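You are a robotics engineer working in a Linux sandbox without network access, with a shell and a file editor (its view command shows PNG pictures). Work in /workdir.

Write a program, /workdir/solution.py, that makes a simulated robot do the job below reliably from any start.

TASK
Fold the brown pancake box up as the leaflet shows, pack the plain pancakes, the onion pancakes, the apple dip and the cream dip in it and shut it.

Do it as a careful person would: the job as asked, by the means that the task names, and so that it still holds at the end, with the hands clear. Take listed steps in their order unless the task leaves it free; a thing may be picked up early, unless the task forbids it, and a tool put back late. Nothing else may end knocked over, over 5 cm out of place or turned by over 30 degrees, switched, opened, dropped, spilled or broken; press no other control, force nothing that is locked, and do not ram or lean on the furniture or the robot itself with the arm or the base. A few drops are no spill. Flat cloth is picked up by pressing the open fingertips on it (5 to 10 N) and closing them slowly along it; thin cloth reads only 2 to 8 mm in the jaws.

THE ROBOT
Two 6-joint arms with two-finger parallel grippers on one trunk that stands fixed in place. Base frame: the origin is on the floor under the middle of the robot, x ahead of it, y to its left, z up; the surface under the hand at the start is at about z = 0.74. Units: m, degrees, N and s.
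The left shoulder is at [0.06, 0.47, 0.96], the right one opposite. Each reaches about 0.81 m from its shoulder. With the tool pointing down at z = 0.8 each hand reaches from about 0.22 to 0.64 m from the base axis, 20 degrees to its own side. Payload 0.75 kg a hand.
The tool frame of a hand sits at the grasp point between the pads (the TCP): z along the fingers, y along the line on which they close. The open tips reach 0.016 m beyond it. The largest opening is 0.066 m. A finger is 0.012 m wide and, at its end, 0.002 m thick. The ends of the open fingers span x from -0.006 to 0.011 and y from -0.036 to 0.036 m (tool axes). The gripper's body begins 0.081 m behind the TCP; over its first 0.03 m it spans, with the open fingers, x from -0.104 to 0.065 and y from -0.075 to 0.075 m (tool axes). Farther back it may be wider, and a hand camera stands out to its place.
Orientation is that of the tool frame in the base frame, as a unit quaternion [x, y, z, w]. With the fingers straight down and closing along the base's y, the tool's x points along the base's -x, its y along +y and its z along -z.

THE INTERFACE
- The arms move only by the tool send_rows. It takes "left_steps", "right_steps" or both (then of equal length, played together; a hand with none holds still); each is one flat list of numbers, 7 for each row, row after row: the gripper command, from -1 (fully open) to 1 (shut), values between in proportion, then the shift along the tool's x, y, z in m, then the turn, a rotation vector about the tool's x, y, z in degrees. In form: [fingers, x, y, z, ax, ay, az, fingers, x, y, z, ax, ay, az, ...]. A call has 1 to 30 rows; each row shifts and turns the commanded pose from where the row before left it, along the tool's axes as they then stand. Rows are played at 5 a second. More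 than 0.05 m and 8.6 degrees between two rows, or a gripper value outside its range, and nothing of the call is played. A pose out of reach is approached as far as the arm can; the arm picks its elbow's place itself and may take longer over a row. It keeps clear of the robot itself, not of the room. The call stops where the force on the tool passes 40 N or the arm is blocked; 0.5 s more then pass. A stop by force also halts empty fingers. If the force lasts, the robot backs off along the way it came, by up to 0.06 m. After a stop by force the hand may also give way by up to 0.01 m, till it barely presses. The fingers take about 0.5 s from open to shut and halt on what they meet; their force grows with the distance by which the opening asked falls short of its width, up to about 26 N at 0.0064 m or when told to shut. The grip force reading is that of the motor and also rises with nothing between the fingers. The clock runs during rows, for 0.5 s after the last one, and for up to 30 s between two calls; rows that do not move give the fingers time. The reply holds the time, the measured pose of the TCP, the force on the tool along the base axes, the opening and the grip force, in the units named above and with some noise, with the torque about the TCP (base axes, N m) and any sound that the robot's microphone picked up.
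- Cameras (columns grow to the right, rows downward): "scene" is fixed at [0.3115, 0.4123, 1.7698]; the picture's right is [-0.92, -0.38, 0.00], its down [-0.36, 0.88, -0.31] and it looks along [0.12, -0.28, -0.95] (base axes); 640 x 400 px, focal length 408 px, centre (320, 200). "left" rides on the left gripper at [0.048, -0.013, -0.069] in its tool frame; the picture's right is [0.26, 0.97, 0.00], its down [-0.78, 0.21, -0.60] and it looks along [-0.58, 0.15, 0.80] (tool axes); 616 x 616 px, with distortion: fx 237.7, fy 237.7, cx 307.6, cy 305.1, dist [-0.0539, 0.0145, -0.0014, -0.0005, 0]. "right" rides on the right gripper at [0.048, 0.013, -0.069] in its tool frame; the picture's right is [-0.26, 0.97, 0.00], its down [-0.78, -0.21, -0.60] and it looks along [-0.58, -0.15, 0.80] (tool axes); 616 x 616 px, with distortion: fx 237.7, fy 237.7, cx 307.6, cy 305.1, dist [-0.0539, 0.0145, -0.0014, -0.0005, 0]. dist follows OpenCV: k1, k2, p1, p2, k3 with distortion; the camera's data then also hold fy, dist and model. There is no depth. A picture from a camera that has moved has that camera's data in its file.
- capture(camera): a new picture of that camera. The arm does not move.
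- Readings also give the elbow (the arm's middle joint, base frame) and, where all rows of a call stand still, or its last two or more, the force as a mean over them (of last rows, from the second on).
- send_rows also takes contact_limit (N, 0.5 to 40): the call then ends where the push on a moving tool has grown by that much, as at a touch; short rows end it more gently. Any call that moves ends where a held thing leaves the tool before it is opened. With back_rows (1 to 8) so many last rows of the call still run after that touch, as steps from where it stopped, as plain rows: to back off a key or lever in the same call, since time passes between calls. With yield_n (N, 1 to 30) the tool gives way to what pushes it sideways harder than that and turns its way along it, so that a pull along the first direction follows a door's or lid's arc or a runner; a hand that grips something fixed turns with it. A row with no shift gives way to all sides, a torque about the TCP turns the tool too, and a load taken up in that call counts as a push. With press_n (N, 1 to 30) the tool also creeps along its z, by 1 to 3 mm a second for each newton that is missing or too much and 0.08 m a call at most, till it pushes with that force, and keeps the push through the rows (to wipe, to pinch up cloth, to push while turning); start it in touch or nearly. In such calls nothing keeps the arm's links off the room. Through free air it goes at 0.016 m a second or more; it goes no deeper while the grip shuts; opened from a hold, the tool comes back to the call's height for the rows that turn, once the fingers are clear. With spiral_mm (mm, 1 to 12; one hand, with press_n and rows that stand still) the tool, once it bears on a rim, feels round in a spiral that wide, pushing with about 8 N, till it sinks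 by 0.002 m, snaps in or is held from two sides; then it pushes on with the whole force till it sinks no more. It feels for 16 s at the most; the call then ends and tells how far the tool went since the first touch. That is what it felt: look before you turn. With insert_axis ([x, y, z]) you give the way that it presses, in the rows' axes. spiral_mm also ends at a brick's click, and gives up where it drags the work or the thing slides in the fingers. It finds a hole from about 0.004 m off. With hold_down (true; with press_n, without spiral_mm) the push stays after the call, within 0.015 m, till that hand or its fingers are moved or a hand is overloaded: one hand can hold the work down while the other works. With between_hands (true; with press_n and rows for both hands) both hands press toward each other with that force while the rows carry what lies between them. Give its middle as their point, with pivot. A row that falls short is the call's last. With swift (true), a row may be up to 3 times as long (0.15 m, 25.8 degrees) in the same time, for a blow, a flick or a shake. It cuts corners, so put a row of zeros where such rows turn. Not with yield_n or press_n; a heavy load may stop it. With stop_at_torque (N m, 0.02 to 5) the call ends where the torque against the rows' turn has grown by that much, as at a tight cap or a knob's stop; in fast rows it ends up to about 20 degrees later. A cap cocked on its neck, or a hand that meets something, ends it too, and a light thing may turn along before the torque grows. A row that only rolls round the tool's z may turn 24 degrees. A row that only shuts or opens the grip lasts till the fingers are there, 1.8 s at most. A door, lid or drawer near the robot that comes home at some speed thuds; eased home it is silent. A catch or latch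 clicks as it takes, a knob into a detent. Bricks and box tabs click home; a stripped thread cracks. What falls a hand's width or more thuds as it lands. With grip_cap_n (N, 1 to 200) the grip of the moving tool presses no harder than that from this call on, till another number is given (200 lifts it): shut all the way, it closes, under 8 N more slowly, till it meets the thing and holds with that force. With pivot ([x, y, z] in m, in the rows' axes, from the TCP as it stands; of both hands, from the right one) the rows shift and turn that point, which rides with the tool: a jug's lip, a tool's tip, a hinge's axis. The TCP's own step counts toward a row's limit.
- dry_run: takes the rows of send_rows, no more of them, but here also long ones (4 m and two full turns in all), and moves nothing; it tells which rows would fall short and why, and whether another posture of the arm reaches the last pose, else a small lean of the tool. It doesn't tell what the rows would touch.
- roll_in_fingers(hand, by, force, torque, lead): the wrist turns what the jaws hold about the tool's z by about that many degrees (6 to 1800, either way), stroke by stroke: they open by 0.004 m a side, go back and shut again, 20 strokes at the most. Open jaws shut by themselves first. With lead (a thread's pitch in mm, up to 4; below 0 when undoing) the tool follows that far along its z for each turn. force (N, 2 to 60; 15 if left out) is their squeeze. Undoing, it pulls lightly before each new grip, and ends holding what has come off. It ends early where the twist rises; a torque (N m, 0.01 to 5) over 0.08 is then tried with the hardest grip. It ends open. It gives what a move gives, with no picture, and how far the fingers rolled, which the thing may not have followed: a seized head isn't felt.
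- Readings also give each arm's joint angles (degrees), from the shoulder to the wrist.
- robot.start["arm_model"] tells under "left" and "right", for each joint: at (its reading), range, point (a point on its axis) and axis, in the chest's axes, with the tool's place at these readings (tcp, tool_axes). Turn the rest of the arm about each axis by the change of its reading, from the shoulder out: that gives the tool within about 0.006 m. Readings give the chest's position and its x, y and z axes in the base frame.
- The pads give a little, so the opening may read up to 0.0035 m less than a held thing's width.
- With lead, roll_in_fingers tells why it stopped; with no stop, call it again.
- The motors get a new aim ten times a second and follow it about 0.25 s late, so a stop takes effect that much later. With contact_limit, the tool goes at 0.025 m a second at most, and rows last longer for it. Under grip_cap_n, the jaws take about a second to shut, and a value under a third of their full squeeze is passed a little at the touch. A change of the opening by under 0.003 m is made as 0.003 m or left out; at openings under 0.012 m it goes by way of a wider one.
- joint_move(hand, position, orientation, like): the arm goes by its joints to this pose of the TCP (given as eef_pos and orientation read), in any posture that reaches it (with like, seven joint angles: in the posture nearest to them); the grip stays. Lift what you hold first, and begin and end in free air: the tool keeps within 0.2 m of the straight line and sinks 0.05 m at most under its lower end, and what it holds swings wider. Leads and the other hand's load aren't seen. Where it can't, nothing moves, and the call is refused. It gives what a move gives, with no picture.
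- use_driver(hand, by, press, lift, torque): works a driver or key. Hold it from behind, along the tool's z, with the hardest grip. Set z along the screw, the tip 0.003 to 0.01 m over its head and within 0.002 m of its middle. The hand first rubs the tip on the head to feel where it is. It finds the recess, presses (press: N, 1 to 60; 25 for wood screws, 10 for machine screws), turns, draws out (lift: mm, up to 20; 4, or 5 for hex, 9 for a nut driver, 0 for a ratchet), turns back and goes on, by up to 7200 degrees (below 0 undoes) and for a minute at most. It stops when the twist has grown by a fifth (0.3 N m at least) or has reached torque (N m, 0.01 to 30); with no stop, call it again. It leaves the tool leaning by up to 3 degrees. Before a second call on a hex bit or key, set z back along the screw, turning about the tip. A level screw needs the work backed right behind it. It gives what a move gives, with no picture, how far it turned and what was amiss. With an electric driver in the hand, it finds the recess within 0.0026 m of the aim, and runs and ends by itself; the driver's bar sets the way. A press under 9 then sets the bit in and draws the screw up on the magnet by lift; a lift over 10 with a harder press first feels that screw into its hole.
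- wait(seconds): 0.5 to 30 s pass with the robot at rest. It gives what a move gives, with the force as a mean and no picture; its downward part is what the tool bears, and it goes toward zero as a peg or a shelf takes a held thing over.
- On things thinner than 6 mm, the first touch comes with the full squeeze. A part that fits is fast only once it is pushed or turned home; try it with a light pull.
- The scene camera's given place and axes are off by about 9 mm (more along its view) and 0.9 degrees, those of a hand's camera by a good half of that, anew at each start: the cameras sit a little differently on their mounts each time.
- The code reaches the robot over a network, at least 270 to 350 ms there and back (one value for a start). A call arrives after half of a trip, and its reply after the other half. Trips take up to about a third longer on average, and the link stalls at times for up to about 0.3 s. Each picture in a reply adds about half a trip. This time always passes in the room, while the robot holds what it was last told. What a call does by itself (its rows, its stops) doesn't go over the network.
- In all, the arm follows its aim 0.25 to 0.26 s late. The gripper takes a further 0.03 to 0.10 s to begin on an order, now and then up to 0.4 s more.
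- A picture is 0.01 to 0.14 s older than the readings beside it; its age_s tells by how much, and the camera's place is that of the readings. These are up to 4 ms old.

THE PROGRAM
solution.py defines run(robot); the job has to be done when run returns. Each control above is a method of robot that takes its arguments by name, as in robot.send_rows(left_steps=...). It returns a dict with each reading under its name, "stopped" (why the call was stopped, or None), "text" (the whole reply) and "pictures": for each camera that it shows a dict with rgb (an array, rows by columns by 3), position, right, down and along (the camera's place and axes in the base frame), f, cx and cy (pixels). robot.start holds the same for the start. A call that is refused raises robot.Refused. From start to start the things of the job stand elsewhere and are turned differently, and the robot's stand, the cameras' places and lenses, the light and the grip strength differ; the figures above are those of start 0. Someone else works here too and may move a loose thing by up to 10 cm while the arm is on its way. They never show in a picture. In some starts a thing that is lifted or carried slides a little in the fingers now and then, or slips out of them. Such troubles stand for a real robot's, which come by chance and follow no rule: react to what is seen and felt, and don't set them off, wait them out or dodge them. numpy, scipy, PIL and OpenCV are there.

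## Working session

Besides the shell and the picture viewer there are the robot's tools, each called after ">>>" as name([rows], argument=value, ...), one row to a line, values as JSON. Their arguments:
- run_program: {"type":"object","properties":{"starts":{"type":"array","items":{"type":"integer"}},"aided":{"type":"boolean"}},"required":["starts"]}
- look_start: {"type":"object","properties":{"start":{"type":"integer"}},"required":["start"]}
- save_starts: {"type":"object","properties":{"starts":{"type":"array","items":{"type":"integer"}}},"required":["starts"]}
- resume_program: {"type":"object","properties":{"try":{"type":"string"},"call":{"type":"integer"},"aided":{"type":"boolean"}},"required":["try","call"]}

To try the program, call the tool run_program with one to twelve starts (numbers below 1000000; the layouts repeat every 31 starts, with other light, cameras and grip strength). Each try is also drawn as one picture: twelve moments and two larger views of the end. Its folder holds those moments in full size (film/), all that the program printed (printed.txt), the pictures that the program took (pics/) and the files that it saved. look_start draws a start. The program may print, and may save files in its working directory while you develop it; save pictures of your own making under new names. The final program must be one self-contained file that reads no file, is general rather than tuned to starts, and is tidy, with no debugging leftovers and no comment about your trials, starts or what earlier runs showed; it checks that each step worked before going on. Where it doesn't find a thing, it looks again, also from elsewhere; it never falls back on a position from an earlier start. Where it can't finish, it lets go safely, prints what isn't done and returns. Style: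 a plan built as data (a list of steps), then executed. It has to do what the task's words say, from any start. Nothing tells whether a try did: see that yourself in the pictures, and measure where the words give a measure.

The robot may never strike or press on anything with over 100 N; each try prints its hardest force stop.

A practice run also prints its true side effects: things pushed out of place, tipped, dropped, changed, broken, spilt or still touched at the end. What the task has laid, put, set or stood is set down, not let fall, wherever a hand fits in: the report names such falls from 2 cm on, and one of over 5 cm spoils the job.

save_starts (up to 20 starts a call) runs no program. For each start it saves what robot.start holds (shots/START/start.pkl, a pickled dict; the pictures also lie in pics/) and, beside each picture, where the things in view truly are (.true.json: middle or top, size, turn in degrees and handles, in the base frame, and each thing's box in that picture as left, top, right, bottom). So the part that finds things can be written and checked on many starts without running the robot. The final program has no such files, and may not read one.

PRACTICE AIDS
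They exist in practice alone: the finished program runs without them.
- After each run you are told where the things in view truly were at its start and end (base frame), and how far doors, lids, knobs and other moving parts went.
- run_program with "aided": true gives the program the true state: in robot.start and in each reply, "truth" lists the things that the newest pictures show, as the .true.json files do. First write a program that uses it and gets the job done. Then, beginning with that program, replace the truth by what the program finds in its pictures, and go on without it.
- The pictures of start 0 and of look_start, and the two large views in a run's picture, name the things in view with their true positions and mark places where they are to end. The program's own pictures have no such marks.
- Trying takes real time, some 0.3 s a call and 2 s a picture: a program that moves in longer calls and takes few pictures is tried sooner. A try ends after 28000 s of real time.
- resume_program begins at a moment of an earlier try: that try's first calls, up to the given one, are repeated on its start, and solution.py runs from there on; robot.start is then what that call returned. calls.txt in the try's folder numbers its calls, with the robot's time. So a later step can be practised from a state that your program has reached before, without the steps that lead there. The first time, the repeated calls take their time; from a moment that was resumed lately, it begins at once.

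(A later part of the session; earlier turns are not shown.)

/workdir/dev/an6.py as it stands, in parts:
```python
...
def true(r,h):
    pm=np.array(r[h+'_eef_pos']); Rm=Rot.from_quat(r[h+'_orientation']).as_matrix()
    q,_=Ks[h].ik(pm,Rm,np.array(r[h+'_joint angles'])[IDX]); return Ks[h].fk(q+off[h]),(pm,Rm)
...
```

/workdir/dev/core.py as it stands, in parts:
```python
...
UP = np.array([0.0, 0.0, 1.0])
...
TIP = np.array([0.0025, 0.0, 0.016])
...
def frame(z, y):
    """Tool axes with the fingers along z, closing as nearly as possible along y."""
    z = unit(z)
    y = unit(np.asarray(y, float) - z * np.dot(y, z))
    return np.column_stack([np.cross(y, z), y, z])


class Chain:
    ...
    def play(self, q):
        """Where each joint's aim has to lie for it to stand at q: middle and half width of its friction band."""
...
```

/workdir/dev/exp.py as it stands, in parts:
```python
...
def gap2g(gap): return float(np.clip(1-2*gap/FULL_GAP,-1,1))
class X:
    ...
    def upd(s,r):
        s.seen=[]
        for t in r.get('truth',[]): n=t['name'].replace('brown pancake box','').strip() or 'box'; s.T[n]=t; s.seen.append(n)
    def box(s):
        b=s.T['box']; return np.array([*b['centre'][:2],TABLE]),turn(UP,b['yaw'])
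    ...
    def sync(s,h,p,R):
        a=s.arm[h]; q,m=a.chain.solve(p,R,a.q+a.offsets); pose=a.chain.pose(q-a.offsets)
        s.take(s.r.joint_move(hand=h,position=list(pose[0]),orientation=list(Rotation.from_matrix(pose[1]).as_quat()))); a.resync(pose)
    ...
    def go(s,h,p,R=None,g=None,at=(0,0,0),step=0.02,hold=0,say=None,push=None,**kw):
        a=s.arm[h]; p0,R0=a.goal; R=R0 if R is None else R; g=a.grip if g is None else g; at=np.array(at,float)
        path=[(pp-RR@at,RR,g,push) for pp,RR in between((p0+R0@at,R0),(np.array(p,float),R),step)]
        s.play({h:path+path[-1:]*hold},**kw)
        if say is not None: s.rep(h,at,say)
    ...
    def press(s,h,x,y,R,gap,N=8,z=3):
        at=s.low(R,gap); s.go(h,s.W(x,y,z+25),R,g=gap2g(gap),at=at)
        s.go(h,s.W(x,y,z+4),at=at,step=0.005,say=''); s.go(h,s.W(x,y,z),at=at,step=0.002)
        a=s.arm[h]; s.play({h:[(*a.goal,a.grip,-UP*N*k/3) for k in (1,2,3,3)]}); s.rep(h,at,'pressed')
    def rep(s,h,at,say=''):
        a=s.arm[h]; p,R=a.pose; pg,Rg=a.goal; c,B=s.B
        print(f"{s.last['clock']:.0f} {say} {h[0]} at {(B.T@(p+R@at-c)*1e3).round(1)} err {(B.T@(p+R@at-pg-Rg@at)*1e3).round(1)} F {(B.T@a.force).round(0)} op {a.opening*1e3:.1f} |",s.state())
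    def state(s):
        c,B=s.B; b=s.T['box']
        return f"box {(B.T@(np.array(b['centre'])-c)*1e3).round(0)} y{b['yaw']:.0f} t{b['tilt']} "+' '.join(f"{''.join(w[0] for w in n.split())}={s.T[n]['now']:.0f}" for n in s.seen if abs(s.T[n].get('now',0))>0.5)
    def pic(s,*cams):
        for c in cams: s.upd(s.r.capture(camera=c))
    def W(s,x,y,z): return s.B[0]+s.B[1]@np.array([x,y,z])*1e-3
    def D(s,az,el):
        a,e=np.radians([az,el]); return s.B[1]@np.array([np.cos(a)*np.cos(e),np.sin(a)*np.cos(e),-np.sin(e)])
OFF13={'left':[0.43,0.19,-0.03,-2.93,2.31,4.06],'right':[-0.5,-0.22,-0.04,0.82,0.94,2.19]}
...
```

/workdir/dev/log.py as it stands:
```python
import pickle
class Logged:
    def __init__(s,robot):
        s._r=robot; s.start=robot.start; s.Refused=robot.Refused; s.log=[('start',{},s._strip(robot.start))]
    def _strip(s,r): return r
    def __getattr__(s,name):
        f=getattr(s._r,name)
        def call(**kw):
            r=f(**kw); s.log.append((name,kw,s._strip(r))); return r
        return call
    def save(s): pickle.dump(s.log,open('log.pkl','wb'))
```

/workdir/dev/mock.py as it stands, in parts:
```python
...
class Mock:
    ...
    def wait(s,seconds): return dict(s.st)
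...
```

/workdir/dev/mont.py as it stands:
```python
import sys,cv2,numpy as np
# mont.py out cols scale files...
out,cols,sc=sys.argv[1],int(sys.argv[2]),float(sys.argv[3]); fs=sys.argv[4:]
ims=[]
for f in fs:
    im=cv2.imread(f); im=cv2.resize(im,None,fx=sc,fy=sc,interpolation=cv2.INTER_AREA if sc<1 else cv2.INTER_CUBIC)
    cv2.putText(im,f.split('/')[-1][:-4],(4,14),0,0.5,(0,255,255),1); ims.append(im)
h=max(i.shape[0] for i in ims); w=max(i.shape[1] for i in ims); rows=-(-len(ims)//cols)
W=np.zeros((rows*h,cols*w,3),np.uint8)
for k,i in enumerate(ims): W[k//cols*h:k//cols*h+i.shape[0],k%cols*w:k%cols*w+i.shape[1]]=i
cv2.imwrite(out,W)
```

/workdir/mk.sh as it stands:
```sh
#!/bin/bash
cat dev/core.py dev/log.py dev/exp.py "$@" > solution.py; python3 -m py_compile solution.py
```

```bash
cd /workdir && python3 dev/mont.py /tmp/m.png 3 1 runs/002_start2/pics/004_left.png runs/002_start2/pics/008_left.png runs/002_start2/pics/012_left.png; python3 - <<'E'
import json,glob
seen={}
for n in [13]:
  for f in glob.glob(f'shots/{n}/pics/*.true.json'):
    for x in json.load(open(f))['things']: seen[x['name']]=x
for k,x in seen.items():
    if 'handles' in x or 'lid' in k or 'tuck' in k: print(k,{a:b for a,b in x.items() if a not in('name','box')})
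E
```

```text
brown pancake box right front ear {'centre': [0.251, 0.028, 0.741], 'handles': [[0.256, 0.003, 0.741]], 'moves': 'turns', 'axis': [-1.0, -0.07, 0.0], 'pivot': [0.247, 0.059, 0.741], 'now': -0.0, 'shut_open': [90.0, 0.0]}
brown pancake box right inner wall {'centre': [0.355, -0.038, 0.741], 'handles': [[0.356, -0.061, 0.741]], 'moves': 'turns', 'axis': [-1.0, -0.07, 0.0], 'pivot': [0.353, -0.007, 0.741], 'now': 0.0, 'shut_open': [90.0, 0.0]}
brown pancake box right back ear {'centre': [0.449, 0.042, 0.741], 'handles': [[0.447, 0.016, 0.741]], 'moves': 'turns', 'axis': [-1.0, -0.07, 0.0], 'pivot': [0.449, 0.073, 0.741], 'now': 0.0, 'shut_open': [90.0, 0.0]}
brown pancake box left front ear {'centre': [0.233, 0.29, 0.741], 'handles': [[0.235, 0.316, 0.741]], 'moves': 'turns', 'axis': [1.0, 0.07, 0.0], 'pivot': [0.233, 0.258, 0.741], 'now': -0.0, 'shut_open': [90.0, 0.0]}
```

View /tmp/m.png

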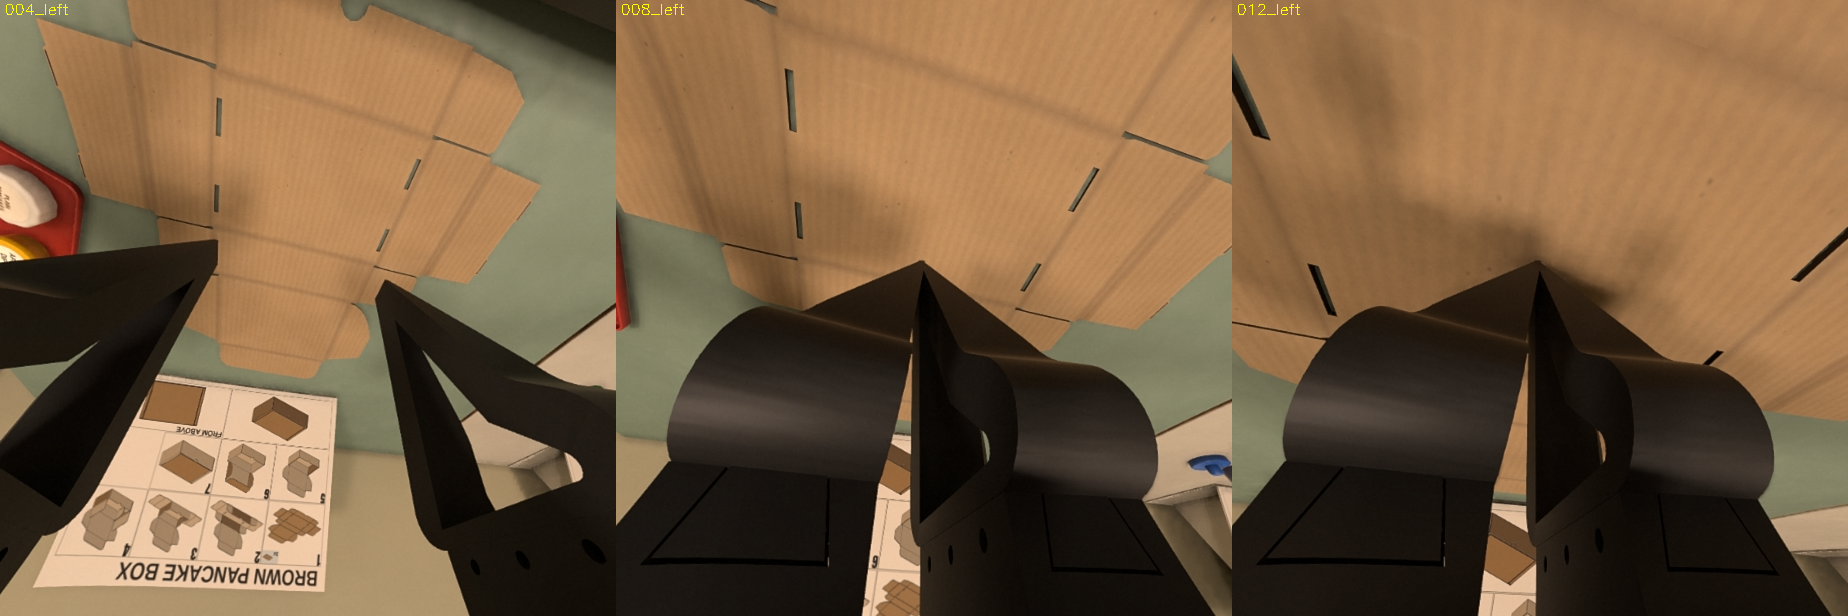

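```bash
cd /workdir && sed -i 's/^JOINT_GIVE = .*/JOINT_GIVE = np.array([0.7, 0.21, 0.15, 1.0, 0.35, 0.8])/' dev/core.py && cat > dev/e3.py <<'E'
def main(robot):
    x=X(robot,OFF13); x.B=x.box()
    x.sync('right',x.W(200,0,200),frame(-UP,[0,1,0]))
    x.sync('left',x.W(-200,0,200),frame(-UP,[0,1,0]))
    Rh=frame(x.D(155,52),x.D(155+90,0)*-1)
    x.press('right',60,0,Rh,0.05,N=10)
    x.B=x.box()
    low=TIP+[0,0.033,0]
    R=frame(x.D(0,65),-UP)
    x.go('left',x.W(-250,0,30),R,at=low)
    x.pic('left')
    x.go('left',x.W(-245,0,1.5),at=low,step=0.004,say='down')
    x.go('left',x.W(-238,0,1.2),at=low,step=0.002,say='in')
    x.go('left',x.W(-238,0,1.2),at=low,step=0.002,push=x.D(0,0)*5,hold=1,say='in')
    def arc(a0,a1,r=68,N=5,hx=-170,el=None):
        path=[]
        for a in np.linspace(a0,a1,int(abs(a1-a0)/3)+2)[1:]:
            t=np.radians(a); Rr=frame(x.D(0,max(65,min(a,100)) if el is None else el),-x.D(0,0)-0.2*UP)
            path.append((x.W(hx-r*np.cos(t),0,1.2+r*np.sin(t))-Rr@low,Rr,-1,x.D(0,a)*N))
        x.play({'left':path}); x.rep('left',low,f'arc {a1}')
    arc(0,15); arc(15,30); arc(30,45); arc(45,60); x.pic('left')
    x.go('left',x.W(-225,0,75),at=low,step=0.004,say='off')
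    x.upd(robot.wait(seconds=5)); print(x.state()); x.pic('left')
    x.upd(robot.wait(seconds=10)); print(x.state())
E
./mk.sh dev/e3.py && python3 dev/mock.py 13
```

```text
box [0. 0. 1.] y-86 t0 
box [0. 0. 1.] y-86 t0 
calls 13 clock 27.4
```

>>> run_program(starts=[13], aided=true)

```text
start 13: the program ran to its end; ended at 50 s after 20 calls; force stops 0; side effects: cake box is still touched; picture: runs/012_start13/film.png
truly, at the start (base frame, m): brown pancake box middle [0.341, 0.166, 0.741], turned -86.0 degrees; plain pancakes middle [0.478, -0.209, 0.757], turned 86.0 degrees; brown pancake box inside top [0.345, 0.166, 0.743], turned -86.0 degrees; onion pancakes middle [0.578, -0.133, 0.757], turned 86.0 degrees; apple dip middle [0.483, -0.127, 0.757], turned 86.0 degrees; cream dip middle [0.573, -0.215, 0.757], turned 86.0 degrees; brown pancake box right front ear middle [0.251, 0.028, 0.741], turned to -0.0 degrees (shut 90.0, open 0.0); brown pancake box front wall middle [0.241, 0.159, 0.741], turned to 0.0 degrees (shut 90.0, open 0.0); brown pancake box right outer wall middle [0.35, 0.031, 0.741], turned to 0.0 degrees (shut 90.0, open 0.0); brown pancake box right wall top middle [0.352, -0.004, 0.741], turned to 0.0 degrees (shut 90.0, open 0.0); small red tray middle [0.528, -0.171, 0.746], turned 86.0 degrees; brown pancake box right inner wall middle [0.355, -0.038, 0.741], turned to 0.0 degrees (shut 90.0, open 0.0); brown pancake box right back ear middle [0.449, 0.042, 0.741], turned to 0.0 degrees (shut 90.0, open 0.0); brown pancake box back wall middle [0.441, 0.172, 0.741], turned to -0.0 degrees (shut 90.0, open 0.0); brown pancake box left front ear middle [0.233, 0.29, 0.741], turned to -0.0 degrees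 (shut 90.0, open 0.0); brown pancake box left outer wall middle [0.332, 0.3, 0.741], turned to 0.0 degrees (shut 90.0, open 0.0)
truly, at the end (base frame, m): brown pancake box middle [0.341, 0.166, 0.741], turned -86.0 degrees; plain pancakes middle [0.478, -0.209, 0.757], turned 86.0 degrees; brown pancake box inside top [0.345, 0.167, 0.743], turned -86.0 degrees; onion pancakes middle [0.578, -0.133, 0.757], turned 86.0 degrees; apple dip middle [0.483, -0.127, 0.757], turned 86.0 degrees; cream dip middle [0.573, -0.215, 0.757], turned 86.0 degrees; brown pancake box right outer wall middle [0.35, 0.032, 0.741], turned to 0.0 degrees (shut 90.0, open 0.0); brown pancake box left inner wall middle [0.327, 0.37, 0.741], turned to 0.0 degrees (shut 90.0, open 0.0); brown pancake box right wall top middle [0.353, -0.003, 0.741], turned to -0.0 degrees (shut 90.0, open 0.0); brown pancake box left wall top middle [0.33, 0.336, 0.741], turned to -0.0 degrees (shut 90.0, open 0.0); brown pancake box right front ear middle [0.251, 0.029, 0.742], turned to 0.0 degrees (shut 90.0, open 0.0); brown pancake box front wall middle [0.241, 0.16, 0.742], turned to 0.0 degrees (shut 90.0, open 0.0); brown pancake box left outer wall middle [0.332, 0.301, 0.741], turned to -0.0 degrees (shut 90.0, open 0.0); brown pancake box right back ear middle [0.449, 0.043, 0.742], turned to 0.0 degrees (shut 90.0, open 0.0); brown pancake box back wall middle [0.442, 0.173, 0.741], turned to 0.0 degrees (shut 90.0, open 0.0); brown pancake box right inner wall middle [0.355, -0.037, 0.741], turned to -0.0 degrees (shut 90.0, open 0.0)
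truly, parts that move: brown pancake box right front ear turns from 90 (shut) to 0 (open) degrees: -0 at the start, -0 to -0 on the way, 0 at the end; brown pancake box front wall turns from 90 (shut) to 0 (open) degrees: 0 at the start, 0 to 0 on the way, 0 at the end; brown pancake box right outer wall turns from 90 (shut) to 0 (open) degrees: 0 at the start, 0 to 0 on the way, 0 at the end; brown pancake box right wall top turns from 90 (shut) to 0 (open) degrees: 0 at the start, 0 to 0 on the way, -0 at the end; brown pancake box right inner wall turns from 90 (shut) to 0 (open) degrees: 0 at the start, 0 to 0 on the way, -0 at the end; brown pancake box right back ear turns from 90 (shut) to 0 (open) degrees: 0 at the start, 0 to 0 on the way, 0 at the end; brown pancake box back wall turns from 90 (shut) to 0 (open) degrees: -0 at the start, -0 to -0 on the way, 0 at the end; brown pancake box left front ear turns from 90 (shut) to 0 (open) degrees: -0 at the start, -0 to -0 on the way, -0 at the end
10  r at [60.8 -0.7  5. ] err [ 0.8 -0.7 -2. ] F [10. -7.  6.] op 50.0 | box [0. 0. 1.] y-86 t0 
13 pressed r at [59.1  0.2  4.5] err [-0.9  0.2  1.5] F [-1.  1. 13.] op 50.0 | box [-1.  0.  1.] y-86 t0 
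19 down l at [-244.7   -3.     1.3] err [ 0.3 -3.  -0.2] F [-2. -3.  4.] op 65.9 | box [0. 0. 1.] y-86 t0 
20 in l at [-238.5   -1.3    1.6] err [-0.5 -1.3  0.4] F [-0. -6.  3.] op 65.9 | box [0. 0. 1.] y-86 t0 
22 in l at [-237.5    0.5    1.7] err [0.5 0.5 0.5] F [-4. -1.  0.] op 65.9 | box [0. 0. 1.] y-86 t0 
24 arc 15 l at [-231.    -2.7   17.9] err [ 4.7 -2.7 -0.9] F [ 1.  2. -9.] op 65.9 | box [0. 0. 1.] y-86 t0 
26 arc 30 l at [-225.    -3.2   34.3] err [ 3.9 -3.2 -0.9] F [-0. -0. -8.] op 65.9 | box [0. 0. 1.] y-86 t0 
28 arc 45 l at [-215.4   -2.7   47.9] err [ 2.7 -2.7 -1.4] F [ 0.  0. -8.] op 65.9 | box [0. 0. 1.] y-86 t0 
30 arc 60 l at [-201.8   -4.7   56.9] err [ 2.2 -4.7 -3.2] F [ 1.  1. -8.] op 65.9 | box [0. 0. 1.] y-86 t0 
32 off l at [-224.8   -1.8   74.7] err [ 0.2 -1.8 -0.3] F [ 1.  3. -7.] op 65.9 | box [0. 0. 1.] y-86 t0 
box [0. 0. 1.] y-86 t0 
box [ 1. -0.  1.] y-86 t0
```

```bash
cd /workdir && cat runs/009_start13/printed.txt; sed -n '/^def main/,$p' runs/009_start13/solution.py; python3 dev/mont.py /tmp/m.png 2 1 runs/012_start13/pics/0[1-9]*_left.png runs/012_start13/film/05*
```

```text
10  r at [60.9 -1.   5.6] err [ 0.9 -1.  -1.4] F [10. -7.  6.] op 50.0 | box [0. 0. 1.] y-86 t0 
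13 pressed r at [59.2 -0.3  4.6] err [-0.8 -0.3  1.6] F [ 1. -1.  9.] op 49.8 | box [-1.  0.  1.] y-86 t0 
19 down l at [-242.2   -0.7    1.5] err [ 0.8 -0.7  0.5] F [-0. -4.  5.] op 65.9 | box [0. 0. 1.] y-86 t0 
21 in l at [-238.6    1.1    0.5] err [-3.6  1.1 -0.2] F [-5.  3.  2.] op 65.9 | box [0. 0. 1.] y-86 t0 
22 in l at [-238.5    2.5    0.6] err [-6.5  2.5 -0.1] F [-7.  3.  2.] op 65.9 | box [0. 0. 1.] y-86 t0 
23 up l at [-238.2    2.5    2.9] err [-7.2  2.5 -1. ] F [ -8.   4. -10.] op 65.9 | box [0. 0. 1.] y-86 t0 
25 up l at [-237.8    2.8    7.2] err [-7.8  2.8 -0.8] F [-9.  4. -9.] op 65.9 | box [ 1. -0.  1.] y-86 t0 liw=2 lwt=2 low=1
27 up l at [-236.1    3.5   12.2] err [-10.1   3.5  -1.8] F [-10.   2.  -7.] op 65.9 | box [1. 1. 1.] y-86 t0 liw=4 lwt=4
29 up l at [-224.4    4.3   17.7] err [-12.4   4.3  -2.3] F [-13.   5.  -6.] op 65.9 | box [12.  5.  2.] y-85 t0 liw=7 lwt=7
32 up l at [-212.     5.7   28.8] err [-12.    5.7   0.8] F [-13.   4.  -5.] op 65.9 | box [21.  8.  1.] y-85 t0 liw=12 lwt=12
36 away l at [-249.3    0.2    5.4] err [0.7 0.2 0.4] F [ 2. -5.  6.] op 65.9 | box [21.  7.  1.] y-85 t0 
def main(robot):
    x=X(robot,OFF13); x.B=x.box()
    x.sync('right',x.W(200,0,200),frame(-UP,[0,1,0]))
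    x.sync('left',x.W(-200,0,200),frame(-UP,[0,1,0]))
    Rh=frame(x.D(155,52),x.D(155+90,0)*-1)
    x.press('right',60,0,Rh,0.05)
    x.B=x.box()
    low=TIP+[0,0.033,0]
    R=frame(x.D(0,35),-UP)
    x.go('left',x.W(-250,0,30),R,at=low)
    x.pic('left')
    x.go('left',x.W(-243,0,1),at=low,step=0.004,say='down')
    x.go('left',x.W(-235,0,0.7),at=low,step=0.002,say='in')
    x.go('left',x.W(-232,0,0.7),at=low,step=0.002,say='in')
    x.go('left',x.W(-231,0,4),at=low,step=0.002,say='up')
    x.go('left',x.W(-230,0,8),at=low,step=0.002,say='up')
    x.pic('left')
    x.go('left',x.W(-226,0,14),at=low,step=0.002,say='up')
    x.go('left',x.W(-212,0,20),at=low,step=0.002,say='up')
    x.pic('left')
    x.go('left',x.W(-200,0,28),at=low,step=0.002,say='up')
    x.pic('left')
    x.go('left',x.W(-250,0,5),at=low,step=0.004,say='away')
    x.pic('left')
```

View /tmp/m.png

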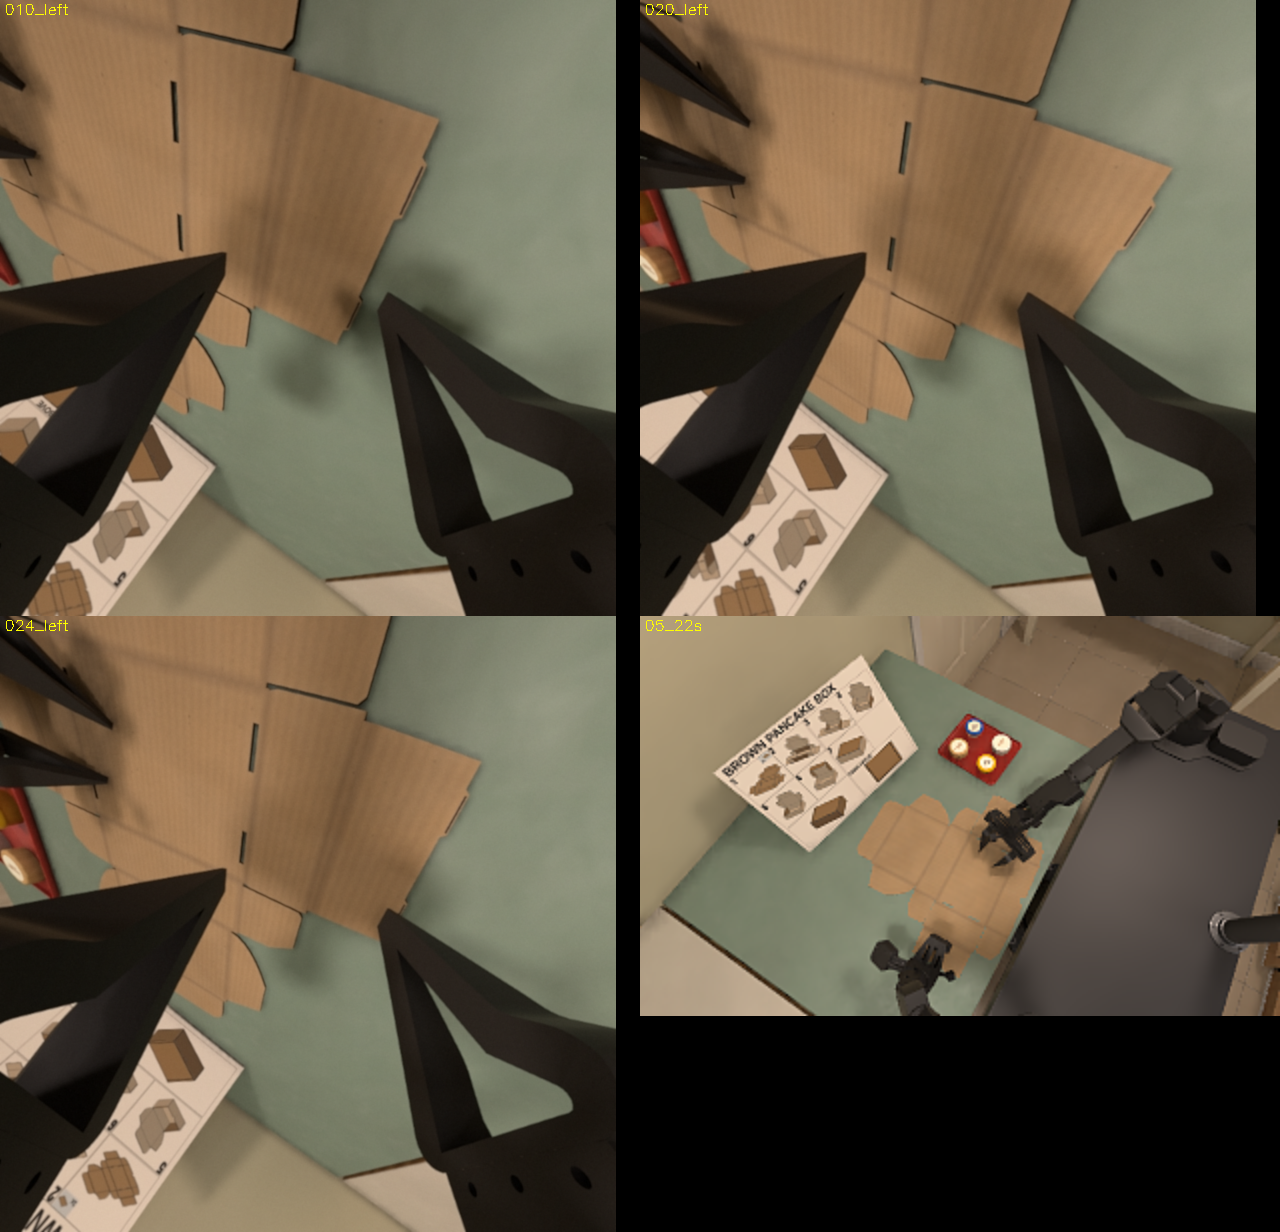

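```bash
cd /workdir && cat > dev/e4.py <<'E'
def main(robot):
    x=X(robot,OFF13); x.B=x.box()
    x.sync('right',x.W(200,0,200),frame(-UP,[0,1,0]))
    x.sync('left',x.W(-200,0,200),frame(-UP,[0,1,0]))
    Rh=frame(x.D(155,52),x.D(155+90,0)*-1)
    x.press('right',60,0,Rh,0.05,N=14)
    x.B=x.box()
    low=TIP+[0,0.033,0]
    def arc(a0,a1,el,z0,N,r=68,hx=-170):
        path=[]
        for a in np.linspace(a0,a1,int(abs(a1-a0)/2)+2)[1:]:
            t=np.radians(a); Rr=frame(x.D(0,max(el,min(a,100))),-x.D(0,0)-0.2*UP)
            path.append((x.W(hx-r*np.cos(t),0,z0+r*np.sin(t))-Rr@low,Rr,-1,x.D(0,a)*N))
        x.play({'left':path}); x.rep('left',low,f'arc {a1}')
        return x.T['left inner wall']['now']>1
    first=True
    for el,z0,N in [(65,0.5,5),(65,0.5,8),(45,0.5,5),(45,0.5,8)]:
        R=frame(x.D(0,el),-UP); print(el,z0,N)
        x.go('left',x.W(-250,0,30),R,at=low)
        if first: x.pic('left'); first=False
        x.go('left',x.W(-245,0,z0+0.5),at=low,step=0.004,say='down')
        x.go('left',x.W(-238,0,z0),at=low,step=0.002)
        x.go('left',x.W(-238,0,z0),at=low,step=0.002,push=x.D(0,0)*N,hold=1,say='in')
        if arc(0,3,el,z0,N)+arc(3,10,el,z0,N) and arc(10,20,el,z0,N): break
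    for a in (20,30,40,50): arc(a,a+10,el,z0,N)
    x.pic('left')
    x.go('left',x.W(-225,0,75),at=low,step=0.004,say='off')
    x.upd(robot.wait(seconds=5)); print(x.state()); x.pic('left')
    x.upd(robot.wait(seconds=10)); print(x.state())
E
./mk.sh dev/e4.py && python3 dev/mock.py 13 | tail -3
```

```text
17 in l at [-231.3   -2.3   -0.4] err [ 6.7 -2.3 -0.9] F [0. 1. 0.] op 66.0 | box [0. 0. 1.] y-86 t0 
18 arc 3 l at [-231.3    0.3    7.1] err [6.6 0.3 3.1] F [0. 1. 0.] op 66.0 | box [0. 0. 1.] y-86 t0 
calls 9 clock 18.4Traceback (most recent call last):
  File "/workdir/dev/mock.py", line 42, in <module>
    with contextlib.redirect_stdout(f): G['run'](m)
                                        ~~~~~~~~^^^
  File "/workdir/solution.py", line 226, in run
    try: main(robot)
         ~~~~^^^^^^^
  File "/workdir/solution.py", line 251, in main
    if arc(0,3,el,z0,N)+arc(3,10,el,z0,N) and arc(10,20,el,z0,N): break
       ~~~^^^^^^^^^^^^^
  File "/workdir/solution.py", line 242, in arc
    return x.T['left inner wall']['now']>1
           ~~~^^^^^^^^^^^^^^^^^^^
KeyError: 'left inner wall'
```

>>> run_program(starts=[13], aided=true)

```text
start 13: the program ran to its end; ended at 55 s after 23 calls; force stops 0; side effects: cake box is still touched; picture: runs/013_start13/film.png
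truly, at the start (base frame, m): brown pancake box middle [0.341, 0.166, 0.741], turned -86.0 degrees; plain pancakes middle [0.478, -0.209, 0.757], turned 86.0 degrees; brown pancake box inside top [0.345, 0.166, 0.743], turned -86.0 degrees; onion pancakes middle [0.578, -0.133, 0.757], turned 86.0 degrees; apple dip middle [0.483, -0.127, 0.757], turned 86.0 degrees; cream dip middle [0.573, -0.215, 0.757], turned 86.0 degrees; brown pancake box right front ear middle [0.251, 0.028, 0.741], turned to -0.0 degrees (shut 90.0, open 0.0); brown pancake box front wall middle [0.241, 0.159, 0.741], turned to 0.0 degrees (shut 90.0, open 0.0); brown pancake box right outer wall middle [0.35, 0.031, 0.741], turned to 0.0 degrees (shut 90.0, open 0.0); brown pancake box right wall top middle [0.352, -0.004, 0.741], turned to 0.0 degrees (shut 90.0, open 0.0); small red tray middle [0.528, -0.171, 0.746], turned 86.0 degrees; brown pancake box right inner wall middle [0.355, -0.038, 0.741], turned to 0.0 degrees (shut 90.0, open 0.0); brown pancake box right back ear middle [0.449, 0.042, 0.741], turned to 0.0 degrees (shut 90.0, open 0.0); brown pancake box back wall middle [0.441, 0.172, 0.741], turned to -0.0 degrees (shut 90.0, open 0.0); brown pancake box left front ear middle [0.233, 0.29, 0.741], turned to -0.0 degrees (shut 90.0, open 0.0); brown pancake box left outer wall middle [0.332, 0.3, 0.741], turned to 0.0 degrees (shut 90.0, open 0.0)
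truly, at the end (base frame, m): brown pancake box middle [0.341, 0.166, 0.741], turned -86.0 degrees; plain pancakes middle [0.478, -0.209, 0.757], turned 86.0 degrees; brown pancake box inside top [0.345, 0.167, 0.743], turned -86.0 degrees; onion pancakes middle [0.578, -0.133, 0.757], turned 86.0 degrees; apple dip middle [0.483, -0.127, 0.757], turned 86.0 degrees; cream dip middle [0.573, -0.215, 0.757], turned 86.0 degrees; brown pancake box right outer wall middle [0.35, 0.032, 0.741], turned to 0.0 degrees (shut 90.0, open 0.0); brown pancake box left inner wall middle [0.328, 0.37, 0.742], turned to -0.0 degrees (shut 90.0, open 0.0); brown pancake box right wall top middle [0.353, -0.003, 0.741], turned to -0.0 degrees (shut 90.0, open 0.0); brown pancake box left wall top middle [0.33, 0.336, 0.742], turned to -0.1 degrees (shut 90.0, open 0.0); brown pancake box right front ear middle [0.251, 0.029, 0.742], turned to 0.0 degrees (shut 90.0, open 0.0); brown pancake box front wall middle [0.241, 0.16, 0.742], turned to 0.0 degrees (shut 90.0, open 0.0); brown pancake box left outer wall middle [0.333, 0.301, 0.742], turned to 0.1 degrees (shut 90.0, open 0.0); brown pancake box right back ear middle [0.449, 0.042, 0.742], turned to 0.0 degrees (shut 90.0, open 0.0); brown pancake box back wall middle [0.442, 0.173, 0.741], turned to 0.0 degrees (shut 90.0, open 0.0); brown pancake box right inner wall middle [0.355, -0.037, 0.741], turned to -0.0 degrees (shut 90.0, open 0.0)
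truly, parts that move: brown pancake box right front ear turns from 90 (shut) to 0 (open) degrees: -0 at the start, -0 to -0 on the way, 0 at the end; brown pancake box front wall turns from 90 (shut) to 0 (open) degrees: 0 at the start, 0 to 0 on the way, 0 at the end; brown pancake box right outer wall turns from 90 (shut) to 0 (open) degrees: 0 at the start, 0 to 0 on the way, 0 at the end; brown pancake box right wall top turns from 90 (shut) to 0 (open) degrees: 0 at the start, 0 to 0 on the way, -0 at the end; brown pancake box right inner wall turns from 90 (shut) to 0 (open) degrees: 0 at the start, 0 to 0 on the way, -0 at the end; brown pancake box right back ear turns from 90 (shut) to 0 (open) degrees: 0 at the start, 0 to 0 on the way, 0 at the end; brown pancake box back wall turns from 90 (shut) to 0 (open) degrees: -0 at the start, -0 to -0 on the way, 0 at the end; brown pancake box left front ear turns from 90 (shut) to 0 (open) degrees: -0 at the start, -0 to -0 on the way, -0 at the end
10  r at [60.8 -1.   5.4] err [ 0.8 -1.  -1.6] F [11. -7.  5.] op 50.0 | box [0. 0. 1.] y-86 t0 
13 pressed r at [59.3 -0.2  4.4] err [-0.7 -0.2  1.4] F [-4.  3. 18.] op 50.1 | box [-1.  0.  1.] y-86 t0 
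65 0.5 5
19 down l at [-245.1   -1.     1. ] err [-0.1 -1.  -0. ] F [-0. -1.  5.] op 65.9 | box [0. 0. 1.] y-86 t0 
22 in l at [-237.3   -1.1    0.2] err [ 0.7 -1.1 -0.3] F [-4. -4.  5.] op 65.9 | box [0. 0. 1.] y-86 t0 
23 arc 3 l at [-237.4   -1.4    2.6] err [ 0.5 -1.4 -1.5] F [-4.  1. -8.] op 65.9 | box [0. 0. 1.] y-86 t0 low=1
24 arc 10 l at [-237.    -1.3   10.5] err [-0.  -1.3 -1.8] F [-4.  1. -8.] op 65.9 | box [0. 0. 1.] y-86 t0 liw=2 lwt=2 low=3
26 arc 20 l at [-235.1   -1.1   22.5] err [-1.2 -1.1 -1.3] F [-6.  2. -8.] op 65.9 | box [ 1. -0.  1.] y-86 t0 liw=5 lwt=5 low=4
29 arc 30 l at [-224.6   -3.7   33.2] err [ 4.3 -3.7 -1.3] F [ 0.  1. -8.] op 65.9 | box [ 1. -0.  1.] y-86 t0 
31 arc 40 l at [-218.5   -3.2   43.7] err [ 3.6 -3.2 -0.5] F [ 0.  3. -6.] op 65.9 | box [ 1. -0.  1.] y-86 t0 
33 arc 50 l at [-211.3   -2.6   50.2] err [ 2.4 -2.6 -2.3] F [ 0.  0. -9.] op 65.9 | box [ 1. -0.  1.] y-86 t0 
35 arc 60 l at [-201.    -3.2   57.5] err [ 3.  -3.2 -1.8] F [ 2.  1. -5.] op 65.9 | box [ 1. -0.  1.] y-86 t0 
38 off l at [-225.9   -0.5   74.3] err [-0.9 -0.5 -0.7] F [ 1.  1. -8.] op 65.9 | box [ 1. -0.  1.] y-86 t0 
box [ 1. -0.  1.] y-86 t0 
box [ 1. -0.  1.] y-86 t0
```

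```bash
cd /workdir && cat > dev/e5.py <<'E'
def main(robot):
    x=X(robot,OFF13); x.B=x.box()
    x.sync('right',x.W(200,0,200),frame(-UP,[0,1,0]))
    x.sync('left',x.W(-200,0,200),frame(-UP,[0,1,0]))
    Rh=frame(x.D(155,52),x.D(155+90,0)*-1)
    x.press('right',60,0,Rh,0.05,N=14)
    x.B=x.box()
    low=TIP+[0,0.033,0]; Y=92
    def arc(a0,a1,el,z0,N,r=67.5,hx=-100):
        path=[]
        for a in np.linspace(a0,a1,int(abs(a1-a0)/2.5)+2)[1:]:
            t=np.radians(a); Rr=frame(x.D(0,max(el,min(a+10,100))),-x.D(0,0)-0.2*UP)
            path.append((x.W(hx-r*np.cos(t),Y,z0+r*np.sin(t))-Rr@low,Rr,-1,x.D(0,a)*N))
        x.play({'left':path}); x.rep('left',low,f'arc {a1}')
    el,z0,N=65,0.3,5
    R=frame(x.D(0,el),-UP)
    x.go('left',x.W(-180,Y,30),R,at=low)
    x.pic('left')
    x.go('left',x.W(-175,Y,z0+0.5),at=low,step=0.004,say='down')
    x.go('left',x.W(-167.5,Y,z0),at=low,step=0.002)
    x.go('left',x.W(-167.5,Y,z0),at=low,step=0.002,push=x.D(0,0)*N,hold=1,say='in')
    for a in range(0,80,10): arc(a,a+10,el,z0,N)
    x.pic('left')
    x.go('left',x.W(-115,Y,95),at=low,step=0.004,say='off')
    x.upd(robot.wait(seconds=5)); print(x.state()); x.pic('left')
    x.upd(robot.wait(seconds=10)); print(x.state())
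E
./mk.sh dev/e5.py && python3 dev/mock.py 13 | tail -3
```

```text
box [0. 0. 1.] y-86 t0 
box [0. 0. 1.] y-86 t0 
calls 17 clock 34.4
```

>>> run_program(starts=[13], aided=true)

```text
start 13: the program ran to its end; ended at 57 s after 24 calls; force stops 0; side effects: cake box is still touched; picture: runs/014_start13/film.png
truly, at the start (base frame, m): brown pancake box middle [0.341, 0.166, 0.741], turned -86.0 degrees; plain pancakes middle [0.478, -0.209, 0.757], turned 86.0 degrees; brown pancake box inside top [0.345, 0.166, 0.743], turned -86.0 degrees; onion pancakes middle [0.578, -0.133, 0.757], turned 86.0 degrees; apple dip middle [0.483, -0.127, 0.757], turned 86.0 degrees; cream dip middle [0.573, -0.215, 0.757], turned 86.0 degrees; brown pancake box right front ear middle [0.251, 0.028, 0.741], turned to -0.0 degrees (shut 90.0, open 0.0); brown pancake box front wall middle [0.241, 0.159, 0.741], turned to 0.0 degrees (shut 90.0, open 0.0); brown pancake box right outer wall middle [0.35, 0.031, 0.741], turned to 0.0 degrees (shut 90.0, open 0.0); brown pancake box right wall top middle [0.352, -0.004, 0.741], turned to 0.0 degrees (shut 90.0, open 0.0); small red tray middle [0.528, -0.171, 0.746], turned 86.0 degrees; brown pancake box right inner wall middle [0.355, -0.038, 0.741], turned to 0.0 degrees (shut 90.0, open 0.0); brown pancake box right back ear middle [0.449, 0.042, 0.741], turned to 0.0 degrees (shut 90.0, open 0.0); brown pancake box back wall middle [0.441, 0.172, 0.741], turned to -0.0 degrees (shut 90.0, open 0.0); brown pancake box left front ear middle [0.233, 0.29, 0.741], turned to -0.0 degrees (shut 90.0, open 0.0); brown pancake box left outer wall middle [0.332, 0.3, 0.741], turned to 0.0 degrees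 (shut 90.0, open 0.0)
truly, at the end (base frame, m): brown pancake box middle [0.341, 0.166, 0.741], turned -86.0 degrees; plain pancakes middle [0.478, -0.209, 0.757], turned 86.0 degrees; brown pancake box inside top [0.345, 0.166, 0.743], turned -86.0 degrees; onion pancakes middle [0.578, -0.133, 0.757], turned 86.0 degrees; apple dip middle [0.483, -0.127, 0.757], turned 86.0 degrees; cream dip middle [0.573, -0.215, 0.757], turned 86.0 degrees; brown pancake box right outer wall middle [0.35, 0.032, 0.741], turned to 0.0 degrees (shut 90.0, open 0.0); brown pancake box right wall top middle [0.353, -0.003, 0.741], turned to -0.0 degrees (shut 90.0, open 0.0); brown pancake box right front ear middle [0.251, 0.029, 0.742], turned to 0.0 degrees (shut 90.0, open 0.0); brown pancake box front wall middle [0.241, 0.159, 0.742], turned to 0.0 degrees (shut 90.0, open 0.0); brown pancake box right back ear middle [0.449, 0.042, 0.742], turned to 0.0 degrees (shut 90.0, open 0.0); brown pancake box back wall middle [0.442, 0.173, 0.741], turned to 0.0 degrees (shut 90.0, open 0.0); brown pancake box left back ear middle [0.431, 0.304, 0.742], turned to 0.5 degrees (shut 90.0, open 0.0); brown pancake box right inner wall middle [0.355, -0.038, 0.741], turned to -0.0 degrees (shut 90.0, open 0.0); brown pancake box left lid wing middle [0.534, 0.295, 0.742], turned to 0.0 degrees (shut 90.0, open 0.0); brown pancake box left outer wall middle [0.332, 0.301, 0.741], turned to -0.0 degrees (shut 90.0, open 0.0)
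truly, parts that move: brown pancake box right front ear turns from 90 (shut) to 0 (open) degrees: -0 at the start, -0 to -0 on the way, 0 at the end; brown pancake box front wall turns from 90 (shut) to 0 (open) degrees: 0 at the start, 0 to 0 on the way, 0 at the end; brown pancake box right outer wall turns from 90 (shut) to 0 (open) degrees: 0 at the start, 0 to 0 on the way, 0 at the end; brown pancake box right wall top turns from 90 (shut) to 0 (open) degrees: 0 at the start, 0 to 0 on the way, -0 at the end; brown pancake box right inner wall turns from 90 (shut) to 0 (open) degrees: 0 at the start, 0 to 0 on the way, -0 at the end; brown pancake box right back ear turns from 90 (shut) to 0 (open) degrees: 0 at the start, 0 to 0 on the way, 0 at the end; brown pancake box back wall turns from 90 (shut) to 0 (open) degrees: -0 at the start, -0 to -0 on the way, 0 at the end; brown pancake box left front ear turns from 90 (shut) to 0 (open) degrees: -0 at the start, -0 to -0 on the way, -0 at the end
10  r at [61.  -1.9  5.8] err [ 1.  -1.9 -1.2] F [10. -7.  5.] op 50.0 | box [0. 0. 1.] y-86 t0 
13 pressed r at [59.3 -0.6  4.4] err [-0.7 -0.6  1.4] F [-3.  1. 18.] op 50.0 | box [0. 0. 1.] y-86 t0 
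19 down l at [-174.6   91.4    1. ] err [ 0.4 -0.6  0.2] F [-2. -7.  5.] op 65.9 | box [0. 0. 1.] y-86 t0 
22 in l at [-168.8   93.5    1.2] err [-1.3  1.5  0.9] F [-6.  0.  2.] op 65.9 | box [0. 0. 1.] y-86 t0 
24 arc 10 l at [-157.3   88.    12.9] err [ 9.2 -4.   0.8] F [ 1.  4. -9.] op 65.9 | box [0. 0. 1.] y-86 t0 
26 arc 20 l at [-156.1   87.4   22.5] err [ 7.3 -4.6 -0.9] F [-0.  1. -8.] op 65.9 | box [0. 0. 1.] y-86 t0 
27 arc 30 l at [-151.6   87.9   32.1] err [ 6.9 -4.1 -2. ] F [ 0.  1. -7.] op 65.9 | box [0. 0. 1.] y-86 t0 
29 arc 40 l at [-145.3   86.5   40.2] err [ 6.4 -5.5 -3.5] F [ 0.  1. -7.] op 65.9 | box [0. 0. 1.] y-86 t0 
31 arc 50 l at [-139.    88.4   49.8] err [ 4.4 -3.6 -2.3] F [-0. -0. -8.] op 65.9 | box [0. 0. 1.] y-86 t0 
33 arc 60 l at [-130.2   88.2   55.6] err [ 3.5 -3.8 -3.2] F [-2. -5. -3.] op 65.9 | box [0. 0. 1.] y-86 t0 
35 arc 70 l at [-121.2   88.1   59.9] err [ 1.8 -3.9 -3.8] F [-4. -8.  2.] op 65.9 | box [0. 0. 1.] y-86 t0 
37 arc 80 l at [-112.3   89.9   63.2] err [-0.6 -2.1 -3.6] F [-6. -8.  1.] op 65.9 | box [0. 0. 1.] y-86 t0 
40 off l at [-115.4   91.7   94.5] err [-0.4 -0.3 -0.5] F [-0.  2. -7.] op 65.9 | box [0. 0. 1.] y-86 t0 
box [0. 0. 1.] y-86 t0 
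box [0. 0. 1.] y-86 t0
```

```bash
cd /workdir && cat > dev/e5.py <<'E'
def main(robot):
    x=X(robot,OFF13); x.B=x.box()
    x.sync('right',x.W(200,0,200),frame(-UP,[0,1,0]))
    x.sync('left',x.W(-200,0,200),frame(-UP,[0,1,0]))
    Rh=frame(x.D(155,52),x.D(155+90,0)*-1)
    x.press('right',60,0,Rh,0.05,N=14)
    x.B=x.box()
    low=TIP+[0,0.02,0]; Y=92; g=gap2g(0.04)
    def arc(a0,a1,el,z0,N,r=67.5,hx=-100):
        path=[]
        for a in np.linspace(a0,a1,int(abs(a1-a0)/2.5)+2)[1:]:
            t=np.radians(a); Rr=frame(x.D(0,max(el,min(a+10,100))),-x.D(0,0)-0.2*UP)
            path.append((x.W(hx-r*np.cos(t),Y,z0+r*np.sin(t))-Rr@low,Rr,g,x.D(0,a)*N))
        x.play({'left':path}); x.rep('left',low,f'arc {a1}')
        return x.T['left back ear']['now']>a1/2
    first=True
    for el,z0,N in [(80,-0.7,4),(80,-1.2,6),(70,-0.7,4)]:
        R=frame(x.D(0,el),-x.D(0,0)); print(el,z0,N)
        x.go('left',x.W(-180,Y,30),R,at=low,g=g)
        if first: x.pic('left'); first=False
        x.go('left',x.W(-174,Y,z0+1),at=low,step=0.004,say='down')
        x.go('left',x.W(-167.5,Y,z0),at=low,step=0.002,say='near')
        x.go('left',x.W(-167.5,Y,z0),at=low,step=0.002,push=x.D(0,0)*N,hold=1,say='in')
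        if arc(0,4,el,z0,N)+arc(4,10,el,z0,N) and arc(10,20,el,z0,N): break
    for a in range(20,80,10): arc(a,a+10,el,z0,N)
    x.pic('left')
    x.go('left',x.W(-115,Y,95),at=low,step=0.004,say='off')
    x.upd(robot.wait(seconds=5)); print(x.state()); x.pic('left')
    x.upd(robot.wait(seconds=10)); print(x.state())
E
./mk.sh dev/e5.py
```

```text
(no output)
```

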